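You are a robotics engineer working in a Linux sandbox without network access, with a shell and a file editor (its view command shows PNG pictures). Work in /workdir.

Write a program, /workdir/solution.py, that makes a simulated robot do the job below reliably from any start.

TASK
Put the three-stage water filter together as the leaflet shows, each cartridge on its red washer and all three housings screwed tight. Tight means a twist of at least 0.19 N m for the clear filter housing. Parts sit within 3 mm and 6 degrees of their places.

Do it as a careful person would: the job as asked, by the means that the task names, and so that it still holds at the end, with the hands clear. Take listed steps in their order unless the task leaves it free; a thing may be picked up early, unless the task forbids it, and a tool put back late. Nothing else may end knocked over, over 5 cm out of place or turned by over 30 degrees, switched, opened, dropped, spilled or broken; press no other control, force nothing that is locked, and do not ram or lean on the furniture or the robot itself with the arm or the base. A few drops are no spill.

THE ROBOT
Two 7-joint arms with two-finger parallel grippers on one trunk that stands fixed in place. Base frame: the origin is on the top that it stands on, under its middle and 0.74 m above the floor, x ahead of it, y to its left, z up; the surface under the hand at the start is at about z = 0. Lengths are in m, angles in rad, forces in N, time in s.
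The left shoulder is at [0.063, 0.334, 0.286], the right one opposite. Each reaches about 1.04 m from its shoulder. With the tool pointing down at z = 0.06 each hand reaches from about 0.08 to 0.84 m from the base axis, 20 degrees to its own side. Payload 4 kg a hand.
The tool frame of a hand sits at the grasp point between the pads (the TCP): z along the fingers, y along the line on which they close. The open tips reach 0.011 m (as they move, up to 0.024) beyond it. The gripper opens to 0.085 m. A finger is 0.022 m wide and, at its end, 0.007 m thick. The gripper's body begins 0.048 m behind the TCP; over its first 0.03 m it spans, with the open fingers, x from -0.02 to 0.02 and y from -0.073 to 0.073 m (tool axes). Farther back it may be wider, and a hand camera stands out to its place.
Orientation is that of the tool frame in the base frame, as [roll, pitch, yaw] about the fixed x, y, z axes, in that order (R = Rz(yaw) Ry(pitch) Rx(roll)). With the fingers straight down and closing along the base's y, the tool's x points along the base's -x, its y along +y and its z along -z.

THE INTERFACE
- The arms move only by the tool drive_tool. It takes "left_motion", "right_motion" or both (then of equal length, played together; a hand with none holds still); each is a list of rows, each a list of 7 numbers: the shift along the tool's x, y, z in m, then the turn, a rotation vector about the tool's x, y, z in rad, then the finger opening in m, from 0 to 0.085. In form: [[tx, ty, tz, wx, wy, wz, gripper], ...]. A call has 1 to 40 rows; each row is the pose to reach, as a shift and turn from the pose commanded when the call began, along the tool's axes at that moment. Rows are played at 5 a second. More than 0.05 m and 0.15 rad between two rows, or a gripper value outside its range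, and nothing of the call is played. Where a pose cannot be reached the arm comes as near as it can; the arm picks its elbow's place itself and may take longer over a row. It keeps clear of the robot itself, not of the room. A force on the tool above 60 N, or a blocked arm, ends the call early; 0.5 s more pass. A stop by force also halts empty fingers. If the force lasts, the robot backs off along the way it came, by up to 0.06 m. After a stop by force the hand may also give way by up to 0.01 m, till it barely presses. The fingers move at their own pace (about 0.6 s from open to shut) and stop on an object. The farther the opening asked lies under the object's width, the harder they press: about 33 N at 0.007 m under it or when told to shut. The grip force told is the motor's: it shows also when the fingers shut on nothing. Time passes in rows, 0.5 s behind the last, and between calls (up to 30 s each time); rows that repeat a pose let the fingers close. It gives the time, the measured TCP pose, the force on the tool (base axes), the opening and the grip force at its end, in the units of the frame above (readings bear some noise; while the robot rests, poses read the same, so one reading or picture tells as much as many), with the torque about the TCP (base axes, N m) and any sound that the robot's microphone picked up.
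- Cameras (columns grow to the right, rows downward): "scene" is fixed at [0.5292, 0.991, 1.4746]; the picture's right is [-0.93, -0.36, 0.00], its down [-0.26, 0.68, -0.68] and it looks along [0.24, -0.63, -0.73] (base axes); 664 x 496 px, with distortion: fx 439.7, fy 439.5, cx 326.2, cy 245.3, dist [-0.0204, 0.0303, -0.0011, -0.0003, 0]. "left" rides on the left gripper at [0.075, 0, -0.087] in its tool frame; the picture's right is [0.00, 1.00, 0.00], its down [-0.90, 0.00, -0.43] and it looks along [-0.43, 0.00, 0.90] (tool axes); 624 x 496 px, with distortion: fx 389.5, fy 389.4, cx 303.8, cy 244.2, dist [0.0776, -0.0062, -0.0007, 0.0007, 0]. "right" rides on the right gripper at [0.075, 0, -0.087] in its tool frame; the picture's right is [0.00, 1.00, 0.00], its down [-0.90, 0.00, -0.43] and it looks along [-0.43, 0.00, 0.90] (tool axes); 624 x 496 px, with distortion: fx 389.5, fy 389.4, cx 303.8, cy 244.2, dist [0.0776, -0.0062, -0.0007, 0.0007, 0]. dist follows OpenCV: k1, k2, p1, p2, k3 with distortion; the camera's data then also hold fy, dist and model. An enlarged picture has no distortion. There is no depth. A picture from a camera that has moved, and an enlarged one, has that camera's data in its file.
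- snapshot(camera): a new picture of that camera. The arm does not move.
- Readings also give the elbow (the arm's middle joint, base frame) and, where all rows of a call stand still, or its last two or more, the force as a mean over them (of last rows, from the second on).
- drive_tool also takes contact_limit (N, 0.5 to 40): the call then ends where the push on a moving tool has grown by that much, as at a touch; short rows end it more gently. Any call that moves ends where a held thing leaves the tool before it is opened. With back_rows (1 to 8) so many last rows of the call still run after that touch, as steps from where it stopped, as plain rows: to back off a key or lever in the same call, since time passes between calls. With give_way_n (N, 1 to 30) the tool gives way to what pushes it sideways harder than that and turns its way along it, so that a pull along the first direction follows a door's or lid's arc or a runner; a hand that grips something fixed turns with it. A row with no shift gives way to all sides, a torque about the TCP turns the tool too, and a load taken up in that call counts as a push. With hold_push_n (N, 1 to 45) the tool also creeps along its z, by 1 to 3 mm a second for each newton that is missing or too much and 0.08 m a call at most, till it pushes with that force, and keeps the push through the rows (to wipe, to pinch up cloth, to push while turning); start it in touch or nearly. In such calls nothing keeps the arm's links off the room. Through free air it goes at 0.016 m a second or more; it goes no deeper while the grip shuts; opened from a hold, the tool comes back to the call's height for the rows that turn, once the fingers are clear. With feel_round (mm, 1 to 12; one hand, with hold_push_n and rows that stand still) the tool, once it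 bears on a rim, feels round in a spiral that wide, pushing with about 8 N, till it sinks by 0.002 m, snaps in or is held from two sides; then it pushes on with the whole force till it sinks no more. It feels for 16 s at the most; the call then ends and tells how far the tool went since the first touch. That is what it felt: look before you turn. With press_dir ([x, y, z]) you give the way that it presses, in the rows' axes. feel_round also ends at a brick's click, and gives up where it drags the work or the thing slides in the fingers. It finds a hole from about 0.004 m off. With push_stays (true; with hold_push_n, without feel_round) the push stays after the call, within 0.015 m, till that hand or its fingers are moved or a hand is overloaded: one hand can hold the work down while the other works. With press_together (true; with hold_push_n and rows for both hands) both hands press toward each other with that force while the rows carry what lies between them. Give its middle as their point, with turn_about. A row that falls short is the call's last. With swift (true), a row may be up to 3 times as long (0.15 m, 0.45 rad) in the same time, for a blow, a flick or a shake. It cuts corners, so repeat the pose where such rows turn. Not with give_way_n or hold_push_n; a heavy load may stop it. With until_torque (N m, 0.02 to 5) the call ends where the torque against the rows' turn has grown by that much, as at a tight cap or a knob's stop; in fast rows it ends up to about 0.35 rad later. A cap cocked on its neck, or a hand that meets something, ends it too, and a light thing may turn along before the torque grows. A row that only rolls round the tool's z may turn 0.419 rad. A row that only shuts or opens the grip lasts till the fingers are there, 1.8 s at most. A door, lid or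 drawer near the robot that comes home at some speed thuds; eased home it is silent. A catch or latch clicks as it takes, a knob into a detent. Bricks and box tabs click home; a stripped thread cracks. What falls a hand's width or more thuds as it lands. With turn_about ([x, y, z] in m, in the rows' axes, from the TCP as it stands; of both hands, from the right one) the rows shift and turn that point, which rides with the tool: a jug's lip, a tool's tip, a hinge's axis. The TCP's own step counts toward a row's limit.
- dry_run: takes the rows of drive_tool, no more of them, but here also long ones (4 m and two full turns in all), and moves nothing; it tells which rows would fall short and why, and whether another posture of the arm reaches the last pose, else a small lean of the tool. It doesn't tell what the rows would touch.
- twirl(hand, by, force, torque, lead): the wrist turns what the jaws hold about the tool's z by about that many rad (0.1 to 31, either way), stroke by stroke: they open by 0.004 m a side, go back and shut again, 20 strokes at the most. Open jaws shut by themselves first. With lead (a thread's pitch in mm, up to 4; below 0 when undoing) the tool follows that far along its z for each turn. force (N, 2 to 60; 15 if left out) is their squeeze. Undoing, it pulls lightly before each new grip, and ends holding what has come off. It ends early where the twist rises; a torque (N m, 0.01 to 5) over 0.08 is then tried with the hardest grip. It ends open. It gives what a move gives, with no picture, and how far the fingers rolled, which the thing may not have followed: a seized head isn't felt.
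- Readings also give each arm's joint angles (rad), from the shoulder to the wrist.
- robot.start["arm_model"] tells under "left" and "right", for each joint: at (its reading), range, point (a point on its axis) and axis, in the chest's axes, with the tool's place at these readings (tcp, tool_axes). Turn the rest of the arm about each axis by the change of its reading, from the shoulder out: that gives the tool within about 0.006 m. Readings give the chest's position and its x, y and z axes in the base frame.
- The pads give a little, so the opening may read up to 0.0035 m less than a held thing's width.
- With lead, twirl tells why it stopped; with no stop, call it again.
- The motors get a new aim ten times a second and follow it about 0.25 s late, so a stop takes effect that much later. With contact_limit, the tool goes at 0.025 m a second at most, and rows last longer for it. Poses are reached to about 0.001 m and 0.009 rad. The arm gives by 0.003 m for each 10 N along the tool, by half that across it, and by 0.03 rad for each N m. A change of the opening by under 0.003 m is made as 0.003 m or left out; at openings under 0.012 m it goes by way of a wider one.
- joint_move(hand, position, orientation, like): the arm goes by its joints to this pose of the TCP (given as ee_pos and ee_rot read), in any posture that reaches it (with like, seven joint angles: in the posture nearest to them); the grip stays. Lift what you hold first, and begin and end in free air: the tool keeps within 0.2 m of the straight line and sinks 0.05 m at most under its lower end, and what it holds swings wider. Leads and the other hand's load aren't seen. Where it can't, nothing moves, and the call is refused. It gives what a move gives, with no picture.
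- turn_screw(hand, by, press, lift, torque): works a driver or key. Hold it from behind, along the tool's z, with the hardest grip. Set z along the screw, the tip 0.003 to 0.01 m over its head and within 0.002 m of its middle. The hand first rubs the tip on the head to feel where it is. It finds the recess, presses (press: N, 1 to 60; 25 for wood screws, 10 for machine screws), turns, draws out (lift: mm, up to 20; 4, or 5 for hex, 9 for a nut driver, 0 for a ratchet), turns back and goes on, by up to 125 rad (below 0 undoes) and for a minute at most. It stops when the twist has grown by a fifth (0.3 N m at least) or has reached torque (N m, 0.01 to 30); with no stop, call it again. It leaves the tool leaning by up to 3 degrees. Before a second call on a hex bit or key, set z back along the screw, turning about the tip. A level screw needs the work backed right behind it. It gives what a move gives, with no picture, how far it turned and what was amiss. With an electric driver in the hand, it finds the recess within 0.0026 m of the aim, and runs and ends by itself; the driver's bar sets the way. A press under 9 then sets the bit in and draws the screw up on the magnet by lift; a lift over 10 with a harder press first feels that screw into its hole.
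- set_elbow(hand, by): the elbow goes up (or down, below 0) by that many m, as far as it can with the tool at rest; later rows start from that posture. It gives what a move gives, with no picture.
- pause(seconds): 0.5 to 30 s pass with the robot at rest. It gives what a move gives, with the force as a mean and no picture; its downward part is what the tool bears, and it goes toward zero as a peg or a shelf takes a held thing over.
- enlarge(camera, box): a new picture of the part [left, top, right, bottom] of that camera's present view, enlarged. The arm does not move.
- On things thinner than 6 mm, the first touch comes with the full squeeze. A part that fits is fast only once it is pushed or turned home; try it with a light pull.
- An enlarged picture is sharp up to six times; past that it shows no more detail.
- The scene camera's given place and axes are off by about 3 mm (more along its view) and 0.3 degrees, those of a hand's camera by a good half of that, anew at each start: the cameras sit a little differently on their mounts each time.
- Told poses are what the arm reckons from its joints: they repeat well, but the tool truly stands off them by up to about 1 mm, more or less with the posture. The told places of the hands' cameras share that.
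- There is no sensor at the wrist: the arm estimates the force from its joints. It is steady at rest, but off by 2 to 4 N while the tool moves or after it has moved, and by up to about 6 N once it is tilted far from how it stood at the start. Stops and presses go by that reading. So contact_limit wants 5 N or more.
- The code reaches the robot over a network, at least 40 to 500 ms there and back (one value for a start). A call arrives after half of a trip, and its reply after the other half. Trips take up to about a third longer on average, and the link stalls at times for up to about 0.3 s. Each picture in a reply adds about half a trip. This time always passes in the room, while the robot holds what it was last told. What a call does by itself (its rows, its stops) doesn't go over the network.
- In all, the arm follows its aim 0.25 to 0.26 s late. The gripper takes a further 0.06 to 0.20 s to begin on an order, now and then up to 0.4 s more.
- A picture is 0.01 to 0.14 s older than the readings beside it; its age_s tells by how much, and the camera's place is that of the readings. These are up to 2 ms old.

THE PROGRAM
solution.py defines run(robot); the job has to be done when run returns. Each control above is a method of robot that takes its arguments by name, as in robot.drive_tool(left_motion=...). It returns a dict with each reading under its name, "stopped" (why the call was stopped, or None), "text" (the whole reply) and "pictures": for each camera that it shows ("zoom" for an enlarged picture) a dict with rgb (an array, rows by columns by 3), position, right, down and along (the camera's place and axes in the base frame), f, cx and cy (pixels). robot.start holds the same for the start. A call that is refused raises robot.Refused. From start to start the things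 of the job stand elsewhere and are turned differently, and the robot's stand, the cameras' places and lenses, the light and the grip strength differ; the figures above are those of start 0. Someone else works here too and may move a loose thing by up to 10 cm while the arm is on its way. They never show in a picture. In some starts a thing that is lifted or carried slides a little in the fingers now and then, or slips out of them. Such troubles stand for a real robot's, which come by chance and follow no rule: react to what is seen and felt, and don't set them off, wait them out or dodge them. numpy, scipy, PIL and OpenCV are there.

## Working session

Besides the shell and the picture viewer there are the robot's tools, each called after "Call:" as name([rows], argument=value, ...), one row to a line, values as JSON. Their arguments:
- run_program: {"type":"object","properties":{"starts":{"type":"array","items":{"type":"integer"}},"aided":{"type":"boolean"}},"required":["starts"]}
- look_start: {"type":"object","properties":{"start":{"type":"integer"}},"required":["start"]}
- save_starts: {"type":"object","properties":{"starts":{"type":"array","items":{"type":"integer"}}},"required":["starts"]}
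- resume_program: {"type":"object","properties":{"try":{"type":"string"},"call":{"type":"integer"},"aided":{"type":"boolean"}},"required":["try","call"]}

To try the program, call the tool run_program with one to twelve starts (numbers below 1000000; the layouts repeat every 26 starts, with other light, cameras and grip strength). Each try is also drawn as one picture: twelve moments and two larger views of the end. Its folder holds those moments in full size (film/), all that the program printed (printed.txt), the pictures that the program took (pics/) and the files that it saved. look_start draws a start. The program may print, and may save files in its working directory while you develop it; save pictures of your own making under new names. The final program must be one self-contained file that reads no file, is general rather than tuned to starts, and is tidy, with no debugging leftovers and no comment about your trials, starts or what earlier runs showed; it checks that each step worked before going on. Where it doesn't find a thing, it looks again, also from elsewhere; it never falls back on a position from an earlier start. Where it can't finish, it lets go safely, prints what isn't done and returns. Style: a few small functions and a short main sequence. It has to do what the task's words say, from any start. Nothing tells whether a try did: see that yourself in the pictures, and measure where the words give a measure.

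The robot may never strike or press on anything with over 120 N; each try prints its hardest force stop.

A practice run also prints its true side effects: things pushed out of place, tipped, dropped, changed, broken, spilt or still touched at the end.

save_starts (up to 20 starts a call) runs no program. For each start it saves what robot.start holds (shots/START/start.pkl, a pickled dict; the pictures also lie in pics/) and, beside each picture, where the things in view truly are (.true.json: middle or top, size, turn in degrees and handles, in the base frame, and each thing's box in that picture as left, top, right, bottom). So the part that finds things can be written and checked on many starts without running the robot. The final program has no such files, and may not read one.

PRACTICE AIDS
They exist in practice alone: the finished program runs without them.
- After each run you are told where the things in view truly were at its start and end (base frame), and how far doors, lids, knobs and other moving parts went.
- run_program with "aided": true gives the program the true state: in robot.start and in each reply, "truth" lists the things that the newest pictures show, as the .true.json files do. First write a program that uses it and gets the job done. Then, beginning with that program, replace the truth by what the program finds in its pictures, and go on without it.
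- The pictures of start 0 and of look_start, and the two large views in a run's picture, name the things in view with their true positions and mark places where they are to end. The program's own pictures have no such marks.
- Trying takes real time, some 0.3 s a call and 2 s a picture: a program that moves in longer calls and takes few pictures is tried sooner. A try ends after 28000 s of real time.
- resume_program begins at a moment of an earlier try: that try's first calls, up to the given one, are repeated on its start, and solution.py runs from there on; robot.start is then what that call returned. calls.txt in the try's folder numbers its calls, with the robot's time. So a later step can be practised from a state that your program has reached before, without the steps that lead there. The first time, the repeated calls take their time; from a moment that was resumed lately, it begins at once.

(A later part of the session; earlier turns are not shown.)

```bash
cd /workdir/dev; ls -la
```

```text
total 276
drwxr-xr-x 2 agent agent  4096 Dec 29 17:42 .
drwxr-xr-x 8 agent agent  4096 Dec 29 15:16 ..
-rw-r--r-- 1 agent agent  3287 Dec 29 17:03 aid.py
-rw-r--r-- 1 agent agent  1206 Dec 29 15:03 cam.py
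-rw-r--r-- 1 agent agent   419 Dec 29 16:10 data.py
-rw-r--r-- 1 agent agent   767 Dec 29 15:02 e1.py
-rw-r--r-- 1 agent agent  1189 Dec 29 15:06 e2.py
-rw-r--r-- 1 agent agent   623 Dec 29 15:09 e3.py
-rw-r--r-- 1 agent agent   559 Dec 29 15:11 e4.py
-rw-r--r-- 1 agent agent   248 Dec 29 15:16 e5.py
-rw-r--r-- 1 agent agent   223 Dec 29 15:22 e6.py
-rw-r--r-- 1 agent agent   591 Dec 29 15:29 e7.py
-rw-r--r-- 1 agent agent  1530 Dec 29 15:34 e8.py
-rw-r--r-- 1 agent agent   530 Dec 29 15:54 e9.py
-rw-r--r-- 1 agent agent  1092 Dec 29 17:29 g1.py
-rw-r--r-- 1 agent agent   847 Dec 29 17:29 g2.py
-rw-r--r-- 1 agent agent  1414 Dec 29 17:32 g3.py
-rw-r--r-- 1 agent agent  4152 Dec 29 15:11 kin.py
-rw-r--r-- 1 agent agent 60326 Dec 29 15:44 layouts.pkl
-rw-r--r-- 1 agent agent   754 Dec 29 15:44 layouts.py
-rw-r--r-- 1 agent agent  2069 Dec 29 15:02 lib0.py
-rw-r--r-- 1 agent agent  3232 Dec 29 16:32 mock.py
-rw-r--r-- 1 agent agent   742 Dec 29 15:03 mont.py
-rw-r--r-- 1 agent agent  5050 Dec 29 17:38 p1_geo.py
-rw-r--r-- 1 agent agent  6639 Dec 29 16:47 p2_arm.py
-rw-r--r-- 1 agent agent 10811 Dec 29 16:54 p3_plan.py
-rw-r--r-- 1 agent agent  2453 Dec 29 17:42 p3a_bench.py
-rw-r--r-- 1 agent agent  2636 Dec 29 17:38 p4a.py
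-rw-r--r-- 1 agent agent  6492 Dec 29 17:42 p4b.py
-rw-r--r-- 1 agent agent  1571 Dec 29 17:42 p4c.py
-rw-r--r-- 1 agent agent  7492 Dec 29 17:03 p5_task.py
-rwxr-xr-x 1 agent agent   229 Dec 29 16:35 par.sh
-rw-r--r-- 1 agent agent  2334 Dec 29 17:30 shifts.pkl
-rw-r--r-- 1 agent agent   452 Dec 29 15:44 t1.py
-rw-r--r-- 1 agent agent  1731 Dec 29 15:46 t2.py
-rw-r--r-- 1 agent agent  2090 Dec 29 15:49 t3.py
-rw-r--r-- 1 agent agent   444 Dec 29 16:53 t4.py
-rw-r--r-- 1 agent agent   630 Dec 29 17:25 t5.py
-rw-r--r-- 1 agent agent   540 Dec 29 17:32 v1.py
-rw-r--r-- 1 agent agent   911 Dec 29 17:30 v2.py
-rw-r--r-- 1 agent agent  1205 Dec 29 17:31 v3.py
-rw-r--r-- 1 agent agent  1385 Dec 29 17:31 v4.py
-rw-r--r-- 1 agent agent  1565 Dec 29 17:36 v5.py
-rw-r--r-- 1 agent agent  1407 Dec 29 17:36 v6.py
-rw-r--r-- 1 agent agent  2033 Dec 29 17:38 v7.py
-rw-r--r-- 1 agent agent  1180 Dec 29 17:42 v8.py
-rw-r--r-- 1 agent agent   905 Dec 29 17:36 vd.py
```

```bash
cd /workdir/dev; cat p1_geo.py p2_arm.py p3a_bench.py
```

```text
"""Assembles the three-stage water filter: washers, cartridges, then the housings, screwed tight."""
from collections import namedtuple
from dataclasses import dataclass, field
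from itertools import product

import cv2
import numpy as np
from scipy.spatial.transform import Rotation

X, Y, UP = np.eye(3)
LEVEL = np.array([X, Y])

# Sizes in m. A part waits with its foot at the height `rest`, and sits on its socket at `seat`; it clears all that
# is there `entry` higher up. It is gripped `depth` under its top and `pad` from the fingertips, which come down `play` wider.
Kind = namedtuple("Kind", "name radius height rest seat entry depth pad play")
WASHER = Kind("washer", 0.020, 0.005, 0.013, 0.052, 0.035, 0.0025, 0.004, 0.010)
WHITE, BLACK, ORANGE = (Kind(colour + " cartridge", 0.020, 0.100, 0.004, 0.057, 0.028, 0.015, 0.015, 0.018)
                        for colour in ("white", "black", "orange"))
HOUSING = Kind("housing", 0.028, 0.122, 0.004, 0.049, 0.123, 0.015, 0.015, 0.018)
SOCKETS = (-0.110, -0.025, 0.060)  # the stages, along the base from its middle toward the tap
BASE_TOP, PITCH, THREAD = 0.038, 0.003, 3 * 2 * np.pi
# The leaflet's steps, as (kind, stage)
STEPS = [(WASHER, 0), (WASHER, 1), (WASHER, 2), (WHITE, 0), (BLACK, 1), (ORANGE, 2), (HOUSING, 2), (HOUSING, 1), (HOUSING, 0)]


class Trouble(Exception):
    """A step did not work out."""


# ---------------------------------------------------------------- geometry

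def unit(v):
    return v / np.linalg.norm(v, axis=-1, keepdims=True)


def turn(axis, angles):
    return Rotation.from_rotvec(np.multiply.outer(np.asarray(angles, float), axis)).as_matrix()


def leaning(axis):
    """The least turn that takes the vertical to this axis."""
    return Rotation.align_vectors([axis], [UP])[0].as_matrix()


def downward(yaw, tilt=0.0):
    """Tool axes with the fingers down and the camera's side facing `yaw`; `tilt` leans the wrist to that side."""
    return turn(UP, yaw) @ np.diag([1.0, -1.0, -1.0]) @ turn(Y, -tilt)


def circle(radius, z, count):
    a = np.arange(count) * 2 * np.pi / count
    return np.column_stack([radius * np.cos(a), radius * np.sin(a), np.full(count, z)])


def placed(pose, points):
    """Points of a thing that stands on the table at (x, y, yaw), in the robot's frame."""
    return points @ turn(UP, pose[2]).T + [pose[0], pose[1], 0]


def cylinder(a, b, radius):
    """A solid, given as its function of distance."""
    a, b = np.asarray(a, float), np.asarray(b, float)
    axis, half = unit(b - a), np.linalg.norm(b - a) / 2

    def distance(points):
        offset = points - (a + b) / 2
        along = offset @ axis
        side = np.sqrt(np.maximum((offset ** 2).sum(-1) - along ** 2, 0)) - radius
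        end = np.abs(along) - half
        return np.hypot(np.maximum(side, 0), np.maximum(end, 0)) + np.minimum(np.maximum(side, end), 0)
    return distance


def block(faces, pose=(0, 0, 0)):
    """A convex solid from faces (outward normal, offset), standing at (x, y, yaw)."""
    faces = np.array(faces, float)
    normals = faces[:, :3] @ turn(UP, pose[2]).T
    return lambda points: ((points - [pose[0], pose[1], 0]) @ normals.T - faces[:, 3]).max(-1)


def box(low, high, pose):
    return block(np.column_stack([np.vstack([np.eye(3), -np.eye(3)]), np.append(high, np.negative(low))]), pose)


def tip_reach(opening):
    """How far the fingertips stand beyond the TCP."""
    return 0.024 - 0.0575 + np.sqrt(0.0575 ** 2 - (opening / 2 - 0.006) ** 2)


def finger_points(opening):
    """Points on one finger and its links, in tool axes."""
    y, tip = opening / 2, tip_reach(opening)
    profile = [(0.011, y, tip), (0.011, y + 0.007, tip), (0.011, y + 0.013, tip - 0.008), (0.011, y + 0.013, tip - 0.022),
               (0.014, y + 0.014, tip - 0.035), (0.014, y + 0.033, tip - 0.042), (0.019, y, tip - 0.055),
               (0.012, y / 2 + 0.051, tip / 2 - 0.05), (0.012, 0.070, -0.065)]
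    return np.array([(a * x, y, z) for x, y, z in profile for a in (-1, 0, 1)])


def hand_points(opening):
    """Points on the gripper and its camera, in tool axes."""
    half = np.vstack([finger_points(opening), [(x, 0.070, -0.083) for x in (-0.012, 0.012)],
                      [(x, 0.014, z) for x, z in ((0.05, -0.105), (0.064, -0.09), (0.089, -0.078), (0.1, -0.1))],
                      [(x, y, -0.137) for x in (0.05, 0.08) for y in (0.016, 0.047)]])
    return np.vstack([half, half * [1, -1, 1], circle(0.038, -0.098, 10), circle(0.038, -0.14, 10)])


@dataclass(eq=False)
class Part:
    kind: Kind
    foot: np.ndarray
    axis: np.ndarray = field(default_factory=UP.copy)

    @property
    def middle(self):
        return self.foot + self.kind.height / 2 * self.axis

    def solid(self):
        return cylinder(self.foot, self.foot + self.kind.height * self.axis, self.kind.radius)

    def points(self):
        rings = [circle(self.kind.radius, z, 12) for z in np.linspace(0, self.kind.height, 2 + int(self.kind.height / 0.05))]
        return self.foot + np.vstack(rings) @ leaning(self.axis).T


# ---------------------------------------------------------------- the arms

LINK_RADIUS = 0.05
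SWIVELS = np.radians(np.arange(-75, 76, 15))


def euler_zyz(axes):
    """Both sets of z, y, z joint angles that give these axes."""
    a = np.arctan2(axes[:, 1, 2], axes[:, 0, 2])
    b = np.arccos(np.clip(axes[:, 2, 2], -1, 1))
    c = np.arctan2(axes[:, 2, 1], -axes[:, 2, 0])
    return np.column_stack([a, b, c]), np.column_stack([a - np.copysign(np.pi, a), -b, c - np.copysign(np.pi, c)])


class Arm:
    """One arm: its kinematics, its last readings and its moves."""

    def __init__(self, robot, side):
        self.robot, self.side = robot, side
        model, chest = robot.start["arm_model"][side], np.array(robot.start["chest position"])
        self.joints = list(zip(np.array(model["point"]) + chest, unit(np.array(model["axis"])), model["at"]))
        self.tool = np.array(model["tcp"]) + chest, np.array(model["tool_axes"]).T
        self.low, self.high = np.array(model["range"]).T
        points, axes, tcp, tool = (v[0] for v in self.forward(np.zeros(7)))
        self.signs, self.stretched = np.sign(axes.sum(1)), tool
        self.shoulder = np.append(points[0, :2], points[1, 2])
        self.lengths = np.diff([*points[[1, 3, 5], 2], tcp[2]])
        self.opening, self.load, self.other, self.camera_shift = 0.085, np.zeros((0, 3)), None, np.zeros(3)
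        self.note(robot.start)

    def note(self, reply):
        """Takes over the readings of a reply; gives the reason if the call was stopped."""
        self.p = np.array(reply[self.side + "_ee_pos"])
        self.axes = Rotation.from_euler("xyz", reply[self.side + "_ee_rot"]).as_matrix()
        self.q = np.array(reply[self.side + "_joint angles"])
        self.width, self.twist = reply[self.side + "_width"], reply[self.side + "_wrist_torque"][2]
        return reply["stopped"]

    def forward(self, q):
        """Joint points, joint axes, TCP and tool axes for rows of joint angles."""
        q = np.atleast_2d(q)
        rotation, shift, points, axes = np.tile(np.eye(3), (len(q), 1, 1)), np.zeros((len(q), 3)), [], []
        for (point, axis, at), angles in zip(self.joints, q.T):
            points.append(rotation @ point + shift)
            axes.append(rotation @ axis)
            rotation = rotation @ turn(axis, angles - at)
            shift = points[-1] - rotation @ point
        return np.stack(points, 1), np.stack(axes, 1), rotation @ self.tool[0] + shift, rotation @ self.tool[1]

    def postures(self, p, axes):
        """Rough joint angles for a tool pose, for each swing of the elbow; out of range where it is too far or near."""
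        upper, fore, hand = self.lengths
        wrist = p - hand * axes[:, 2] - self.shoulder
        d = np.linalg.norm(wrist)
        bend = np.arccos(np.clip((d * d - upper ** 2 - fore ** 2) / (2 * upper * fore), -1, 1))
        lift = np.arctan2(fore * np.sin(bend), upper + fore * np.cos(bend))
        shoulder = turn(wrist / d, SWIVELS) @ turn(UP, np.arctan2(wrist[1], wrist[0])) @ turn(Y, np.arccos(wrist[2] / d) - lift)
        rest = (shoulder @ turn(Y, bend)).transpose(0, 2, 1) @ axes @ self.stretched.T
        return self.signs * np.vstack([np.column_stack([a, np.full(len(a), bend), b])
                                       for a, b in product(euler_zyz(shoulder), euler_zyz(rest))])

    def follow(self, q, p, axes):
        """The joint angles near q that give a tool pose exactly."""
        for _ in range(4):
            points, hinges, tcp, tool = (v[0] for v in self.forward(q))
            error = np.append(p - tcp, Rotation.from_matrix(axes @ tool.T).as_rotvec())
            jacobian = np.hstack([np.cross(hinges, tcp - points), hinges])
            q = q + jacobian @ np.linalg.solve(jacobian.T @ jacobian + 1e-4 * np.eye(6), error)
        return q

    def slack(self, q):
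        """How far the joints are from their ends, and the elbow from being stretched."""
        return np.minimum(np.minimum(q - self.low, self.high - q).min(-1), q[..., 3] - 0.35)

    def link_points(self, q):
        points, _, tcp, tool = self.forward(q)
        elbow, wrist = points[:, 3], points[:, 5]
        return np.stack([self.shoulder + s * (elbow - self.shoulder) for s in (0.75, 1)]
                        + [elbow + s * (wrist - elbow) for s in (0.25, 0.5, 0.75, 1)]
                        + [tcp - s * tool[:, :, 2] for s in (0.25, 0.2)], 1)

    def body(self):
        return np.vstack([hand_points(self.width), self.load])

    def column(self):
        return cylinder(self.shoulder * [1, 1, 0], self.shoulder + 0.05 * UP, LINK_RADIUS + 0.012)

    def solids(self, q):
        points, _, tcp, _ = (v[0] for v in self.forward(q))
        links = [(self.shoulder, points[3], LINK_RADIUS), (points[3], points[5], LINK_RADIUS), (points[5], tcp, 0.085)]
        return [self.column()] + [cylinder(a - 0.04 * unit(b - a), b + 0.04 * unit(b - a), r + 0.012) for a, b, r in links]

    def drive(self, rows, **limits):
        rows = [[float(v) for v in row] for row in rows]
        return self.note(self.robot.drive_tool(**{self.side + "_motion": rows}, **limits))

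    def slide(self, p, axes=None, step=0.03, **limits):
        """Moves the tool in a straight line; gives the reason if it was stopped."""
        shift = self.axes.T @ (p - self.p)
        twist = np.zeros(3) if axes is None else Rotation.from_matrix(self.axes.T @ axes).as_rotvec()
        count = int(np.clip(np.ceil(max(np.linalg.norm(shift) / step, np.linalg.norm(twist) / 0.12)), 1, 40))
        return self.drive([[*shift * i / count, *twist * i / count, self.opening] for i in range(1, count + 1)], **limits)

    def grip(self, opening):
        self.opening = opening
        return self.drive([[0] * 6 + [opening]])

    def roll(self, angle, axis=UP, step=0.4, lead=0.0, **limits):
        """Turns the tool about one of its own directions, advancing along that by `lead` a turn."""
        angles = np.linspace(0, angle, 2 + int(abs(angle) / step))[1:]
        return self.drive([[*a * lead / (2 * np.pi) * axis, *a * axis, self.opening] for a in angles], **limits)

    def swing(self, q):
        """Goes to a posture by the joints; gives the reason if it was stopped."""
        _, _, p, axes = (v[0] for v in self.forward(q))
        orientation = Rotation.from_matrix(axes).as_euler("xyz")
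        try:
            return self.note(self.robot.joint_move(hand=self.side, position=p.tolist(),
                                                   orientation=orientation.tolist(), like=q.tolist()))
        except self.robot.Refused as refusal:
            return f"refused: {refusal}"


# ---------------------------------------------------------------- what stands where

MAST = [cylinder([0.02, 0, 0], [0.02, 0, 0.1], 0.065), cylinder([0.005, 0, 0.08], [-0.165, 0, 0.85], 0.03)]
PLATE = np.array(list(product((-0.16, 0.16), (-0.055, 0.055), (0, BASE_TOP))))
LEAFLET = np.array([(x, y, z) for x, z in ((0.1, 0), (-0.1, 0), (-0.05, 0.27)) for y in (-0.215, 0.215)])


def beyond(point, direction):
    """The room past a point, which the robot has not looked at; it may use a little more beside its shoulders."""
    normal, offset = -direction, -point @ direction
    return [block([[*normal, offset - 0.04]]), block([[*normal, offset], [-1, 0, 0, -0.18]])]


@dataclass
class Bench:
    """The base and the leaflet as (x, y, yaw), the loose parts, the steps that are done and the places where parts waited."""
    base: np.ndarray = None
    leaflet: np.ndarray = None
    loose: list = field(default_factory=list)
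    fitted: list = field(default_factory=list)
    tight: list = field(default_factory=list)
    homes: list = field(default_factory=list)

    def seated(self, kind, stage):
        return Part(kind, placed(self.base, np.array([SOCKETS[stage], 0, kind.seat])))

    def limits(self):
        """The room past the two trays."""
        housings, others = (np.mean([home.foot for home in self.homes if (home.kind is HOUSING) == flag], 0) * [1, 1, 0]
                            for flag in (True, False))
        row = unit(others - housings)
        return beyond(others + 0.24 * row, row) + beyond(housings - 0.33 * row, -row)

    def furniture(self):
        leaflet = [[0, 1, 0, 0.215], [0, -1, 0, 0.215], [0.876, 0, 0.483, 0.089], [-0.985, 0, 0.171, 0.1], [0, 0, 1, 0.27]]
        return MAST + [box(PLATE[0], PLATE[-1], self.base), box([0.125, -0.063, 0], [0.139, 0.028, 0.213], self.base),
                       block(leaflet, self.leaflet)]

    def solids(self, part=None, stage=None):
        """The table and all else to keep clear of, but for one loose part or what stands on one socket."""
        sockets = [self.seated(WASHER, s).foot for s in range(3) if s != stage]
        parts = [self.seated(kind, s) for kind, s in self.fitted if s != stage] + [other for other in self.loose if other is not part]
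        return ([block([[0, 0, 1, 0]])] + self.furniture() + self.limits() + [other.solid() for other in parts]
                + [cylinder(top * [1, 1, 0], top + 0.02 * UP, 0.024) for top in sockets])
```

```bash
cd /workdir/dev; cat p4a.py p4b.py p4c.py
```

```text
# ---------------------------------------------------------------- seeing

BRIGHT, RED, BLUE = np.eye(3)  # log brightness and two log colour ratios, whose steps do not depend on the light
Model = namedtuple("Model", "probes round")  # a probe: a point on an edge, the way out, the step in colour, the thing's thickness
Sighting = namedtuple("Sighting", "score origin axes")


class Camera:
    """A hand's camera: its lens, and where it sits in the tool's axes."""

    def __init__(self, picture, p, axes):
        lens = np.array([[picture["f"], 0, picture["cx"]], [0, picture.get("fy", picture["f"]), picture["cy"]], [0, 0, 1]])
        self.eye = (picture["position"] - p) @ axes
        self.matrix = lens @ [picture["right"], picture["down"], picture["along"]] @ axes
        self.maps = cv2.initUndistortRectifyMap(lens, np.array(picture.get("dist", np.zeros(5))), None, lens,
                                                picture["rgb"].shape[1::-1], cv2.CV_32FC1)

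    def calibrate(self, views):
        """Corrects the camera's place by where the wide open fingers show."""
        fingers = View(self, np.mean([view.rgb for view in views], 0), np.zeros(3), np.eye(3))
        self.eye = self.eye - refine([fingers], MODELS["fingers"], np.zeros(3), np.eye(3), 0.005 * np.eye(3)).origin


class View:
    """A picture taken with the tool at (p, axes); given their opening, the fingers are blanked out."""

    def __init__(self, camera, rgb, p, axes, opening=None):
        self.camera, self.rgb, self.p, self.axes = camera, rgb, p, axes
        logs = np.log(cv2.GaussianBlur(np.float32(rgb), (0, 0), 0.8) + 10)
        channels = logs @ np.float32([[1 / 3, 1, -1], [1 / 3, -2, 0], [1 / 3, 1, 1]])
        self.image = cv2.remap(channels, *camera.maps, cv2.INTER_LINEAR, borderValue=[np.nan] * 3)
        for side in (-1, 1) if opening else ():
            self.blank(p + finger_points(opening) * [1, side, 1] @ axes.T)

    @property
    def eye(self):
        return self.p + self.axes @ self.camera.eye

    def pixels(self, points):
        image = (points - self.eye) @ (self.axes @ self.camera.matrix.T)
        return np.float32(image[..., :2] / np.maximum(image[..., 2:], 1e-3))

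    def colours(self, points):
        """The colours at rows of points; NaN where they are not in the picture."""
        return cv2.remap(self.image, self.pixels(points), None, cv2.INTER_LINEAR, borderValue=[np.nan] * 3)

    def blank(self, points):
        """Takes a convex thing out of the picture."""
        cv2.fillConvexPoly(self.image, cv2.convexHull(np.int32(self.pixels(points).clip(-3e4, 3e4).round())), [np.nan] * 3)


def arc(radius, z, way, step, span=(0, 180), count=10, thick=1.0):
    """Probes on a circle, over a span of degrees from the side that faces the camera; `way` is (outward, upward)."""
    a = np.radians(np.linspace(*span, 2 * count + 1)[1::2])
    outward = np.column_stack([np.cos(a), np.sin(a), 0 * a])
    return np.hstack([radius * outward + z * UP, way[0] * outward + way[1] * UP, np.tile([*step, thick], (count, 1))])


def line(a, b, way, step, count=4, thick=1.0):
    return np.hstack([np.linspace(a, b, 2 * count + 1)[1::2], np.tile([*way, *step, thick], (count, 1))])


def flank(radius, low, high, step, count=4, thick=1.0):
    """Probes on the outline of a cylinder's side."""
    return line([0.2 * radius, radius, low], [0.2 * radius, radius, high], Y, step, count, thick)


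def mirrored(round, *probes):
    half = np.vstack(probes)
    return Model(np.vstack([half, half * [1, -1, 1, 1, -1, 1, 1, 1, 1, 1]]), round)


def cartridge_model(side):
    """A cartridge whose side differs from its white caps by this step."""
    pale = 2 * BRIGHT - 5 * BLUE
    bands = [arc(0.02, z, (-up, up), side, (0, 80), 3, 0.004) for z, up in ((0.007, -1), (0.093, 1)) if side.any()]
    return mirrored(True, arc(0.0068, 0.1, (-1, 0), 3 * BRIGHT, count=16), arc(0.02, 0.1, (1, 0.5), pale, (80, 180), 8),
                    arc(0.02, 0, (1, -1), pale, (0, 80), 4, 0.002), flank(0.0196, 0.01, 0.09, pale + side, 6), *bands)


TINT = 7 * BLUE - 2 * BRIGHT
MODELS = {
    "washer": mirrored(True, arc(0.02, 0, (1, 0), 2 * RED, (0, 90), 8), arc(0.02, 0.005, (1, 0), 2 * RED, (90, 180), 8),
                       arc(0.00675, 0.005, (-1, 0), 2 * RED, (0, 90), 2), arc(0.00675, 0, (-1, 0), 2 * RED, (120, 180), 1)),
    "white cartridge": cartridge_model(0 * BLUE),
    "black cartridge": cartridge_model(-4 * BRIGHT),
    "orange cartridge": cartridge_model(-2 * BLUE - 2 * BRIGHT),
    "housing": mirrored(True, arc(0.028, 0, (1, -1), TINT, (0, 90), 8, 0.002), arc(0.028, 0.011, (-1, 1), 7 * BLUE, (0, 70), 5, 0.002),
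                        arc(0.0285, 0.082, (0.3, -2), 7 * BLUE, (0, 75), 12), arc(0.0285, 0.114, (-0.3, 2), 7 * BLUE, (0, 75), 12),
                        flank(0.0282, 0.084, 0.112, TINT, 4, 0.002), arc(0.0285, 0.112, (1, 0.5), TINT, (80, 180), 12, 0.002)),
    "socket": mirrored(True, arc(0.024, BASE_TOP, (1, 0), 2 * BLUE, (0, 90), 8, 0.003), arc(0.024, 0.0505, (1, 0), 2 * BLUE, (90, 180), 8, 0.003)),
    "base": mirrored(False, line([-0.15, 0.055, 0.03], [0.15, 0.055, 0.03], Y, -6 * BLUE, 8),
                     *[line([x, 0, 0.03], [x, 0.045, 0.03], np.sign(x) * X, -6 * BLUE, 5) for x in (-0.16, 0.16)],
                     *[arc(0.024, 0.046, (1, 0), 2 * BLUE, count=4) + np.append(x, np.zeros(9)) for x in SOCKETS]),
    "leaflet": mirrored(False, line([0.096, 0, 0], [0.096, 0.21, 0], X, -5 * BLUE, 6),
                        line([0.096, 0.21, 0], [0.023, 0.21, 0.13], Y, -5 * BLUE, 8)),
    "fingers": mirrored(False, line([0.011, 0.0435, 0.0087], [0.011, 0.0485, 0.0087], X + UP / 2, -2 * BRIGHT),
                        line([0.007, 0.0425, 0.0112], [-0.007, 0.0425, 0.0112], -Y, -2 * BRIGHT),
                        line([-0.0106, 0.0425, 0.005], [-0.0106, 0.0425, -0.022], -Y, -2 * BRIGHT)),
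}


def match(views, model, origins, axes, reach):
    """For each pose, how well the model's edges show there (-1 to 1), judged from `reach` on either side of them."""
    point, way, step, thick = np.split(model.probes, [3, 6, 9], axis=1)
    pairs, count = np.vstack([point - way * np.minimum(reach, thick), point + way * reach]), len(point)
    total, seen = np.zeros((2, len(origins)))
    for view in views:
        middles = origins + axes @ point.mean(0)
        inside = np.flatnonzero((np.abs(view.pixels(middles) - view.image.shape[1::-1] * np.array(0.5)) < 380).all(1))
        for rows in np.array_split(inside, 1 + len(inside) // 2000) if len(inside) else ():
            frames = axes[rows]
            if model.round:
                across = unit(np.cross(frames[:, :, 2], view.eye - origins[rows]))
                frames = np.stack([np.cross(across, frames[:, :, 2]), across, frames[:, :, 2]], 2)
            colours = view.colours(origins[rows, None] + pairs @ frames.transpose(0, 2, 1))
            steps = np.tanh(np.einsum("npc,pc->np", colours[:, :count] - colours[:, count:], np.float32(step)))
            total[rows] += np.nansum(steps, 1)
            seen[rows] += np.isfinite(steps).sum(1)
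    return total / (0.8 * seen + 0.2 * count * np.sqrt(len(views)))


def refine(views, model, origin, axes, shifts, turns=()):
    """The best pose near a guess. `shifts` and `turns` (about the model's middle) are the ways in which it may be off."""
    ways = np.array([[*way, 0, 0, 0] for way in shifts] + [[0, 0, 0, *way] for way in turns])
    pivot = model.probes[:, 2].mean() * UP
    finest = 0.003 * min(np.linalg.norm(view.eye - origin - axes @ pivot) for view in views)
    coarsest = max(0.6 * np.abs(ways[:, :3]).max(), finest)

    def poses(amounts):
        change = amounts @ ways
        turned = Rotation.from_rotvec(change[:, 3:]).as_matrix() @ axes
        return origin + change[:, :3] + (axes - turned) @ pivot, turned

    random, mean, spread = np.random.default_rng(0), np.zeros(len(ways)), np.eye(len(ways)) / 3
    for reach in [*np.geomspace(coarsest, finest, 6), finest, finest, finest]:
        amounts = random.multivariate_normal(mean, spread, 100 * len(ways))
        best = amounts[np.argsort(-match(views, model, *poses(amounts), reach))[:10 * len(ways)]]
        mean, spread = best.mean(0), 1.5 * np.cov(best.T) + 0.15 * spread
    origins, turned = poses(mean[None])
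    return Sighting(match(views, model, origins, turned, 2 * finest)[0], origins[0], turned[0])


def search(views, model, places, attitudes, spacing, count):
    """The best few distinct poses among all these places and attitudes."""
    scores = np.array([match(views, model, places, np.tile(axes, (len(places), 1, 1)), 0.8 * spacing) for axes in attitudes])
    best, found = scores.max(0), []
    for _ in range(count):
        i = best.argmax()
        found.append((places[i], attitudes[scores[:, i].argmax()]))
        best[np.linalg.norm(places - places[i], axis=1) < 0.03] = -1
    return found


def grid(spacing, z, centre=(0.45, 0), reach=(0.45, 0.9)):
    x, y = np.meshgrid(*[np.arange(c - r, c + r, spacing) for c, r in zip(centre, reach)])
    return np.column_stack([x.ravel(), y.ravel(), np.full(x.size, z)])


def find_fixture(views, name):
    """The (x, y, yaw) of the base or the leaflet."""
    starts = search(views, MODELS[name], grid(0.018, 0), turn(UP, np.radians(np.arange(0, 360, 10))), 0.018, 6)
    best = max((refine(views, MODELS[name], *start, 0.018 * LEVEL, [0.1 * UP]) for start in starts), key=lambda seen: seen.score)
    if best.score < 0.3:
        raise Trouble(f"the {name} is not in sight")
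    return np.array([*best.origin[:2], np.arctan2(best.axes[1, 0], best.axes[0, 0])])


def cartridge_kind(views, part):
    """Which cartridge it is, by the step in colour from its cap to its side."""
    steps = [np.full(3, np.nan)]
    for view in views:
        side = np.cross(np.cross(part.axis, unit(view.eye - part.middle)), part.axis)
        if np.linalg.norm(side) > 0.2:
            cap, wall = view.colours(part.foot + np.array([[[0.0975, 0.018], [0.065, 0.02]]]) @ [part.axis, unit(side)])[0]
            steps.append(wall - cap)
    bright, _, blue = np.ma.median(np.ma.masked_invalid(steps), 0).filled(np.nan)
    return ORANGE if blue < -0.4 else BLACK if bright < -0.8 else WHITE if bright > -0.8 else None


def examine(views, part, shift, lean=0.0):
    """Where a part is that may be off its supposed place by `shift` (x, y, z) and by the angle `lean`, and how well it shows."""
    axes = leaning(part.axis)
    seen = refine(views, MODELS[part.kind.name], part.foot, axes, [way for way in np.diag(shift) if way.any()],
                  lean * axes.T[:2] if lean else ())
    return Part(part.kind, seen.origin, seen.axes[:, 2]), seen.score
```

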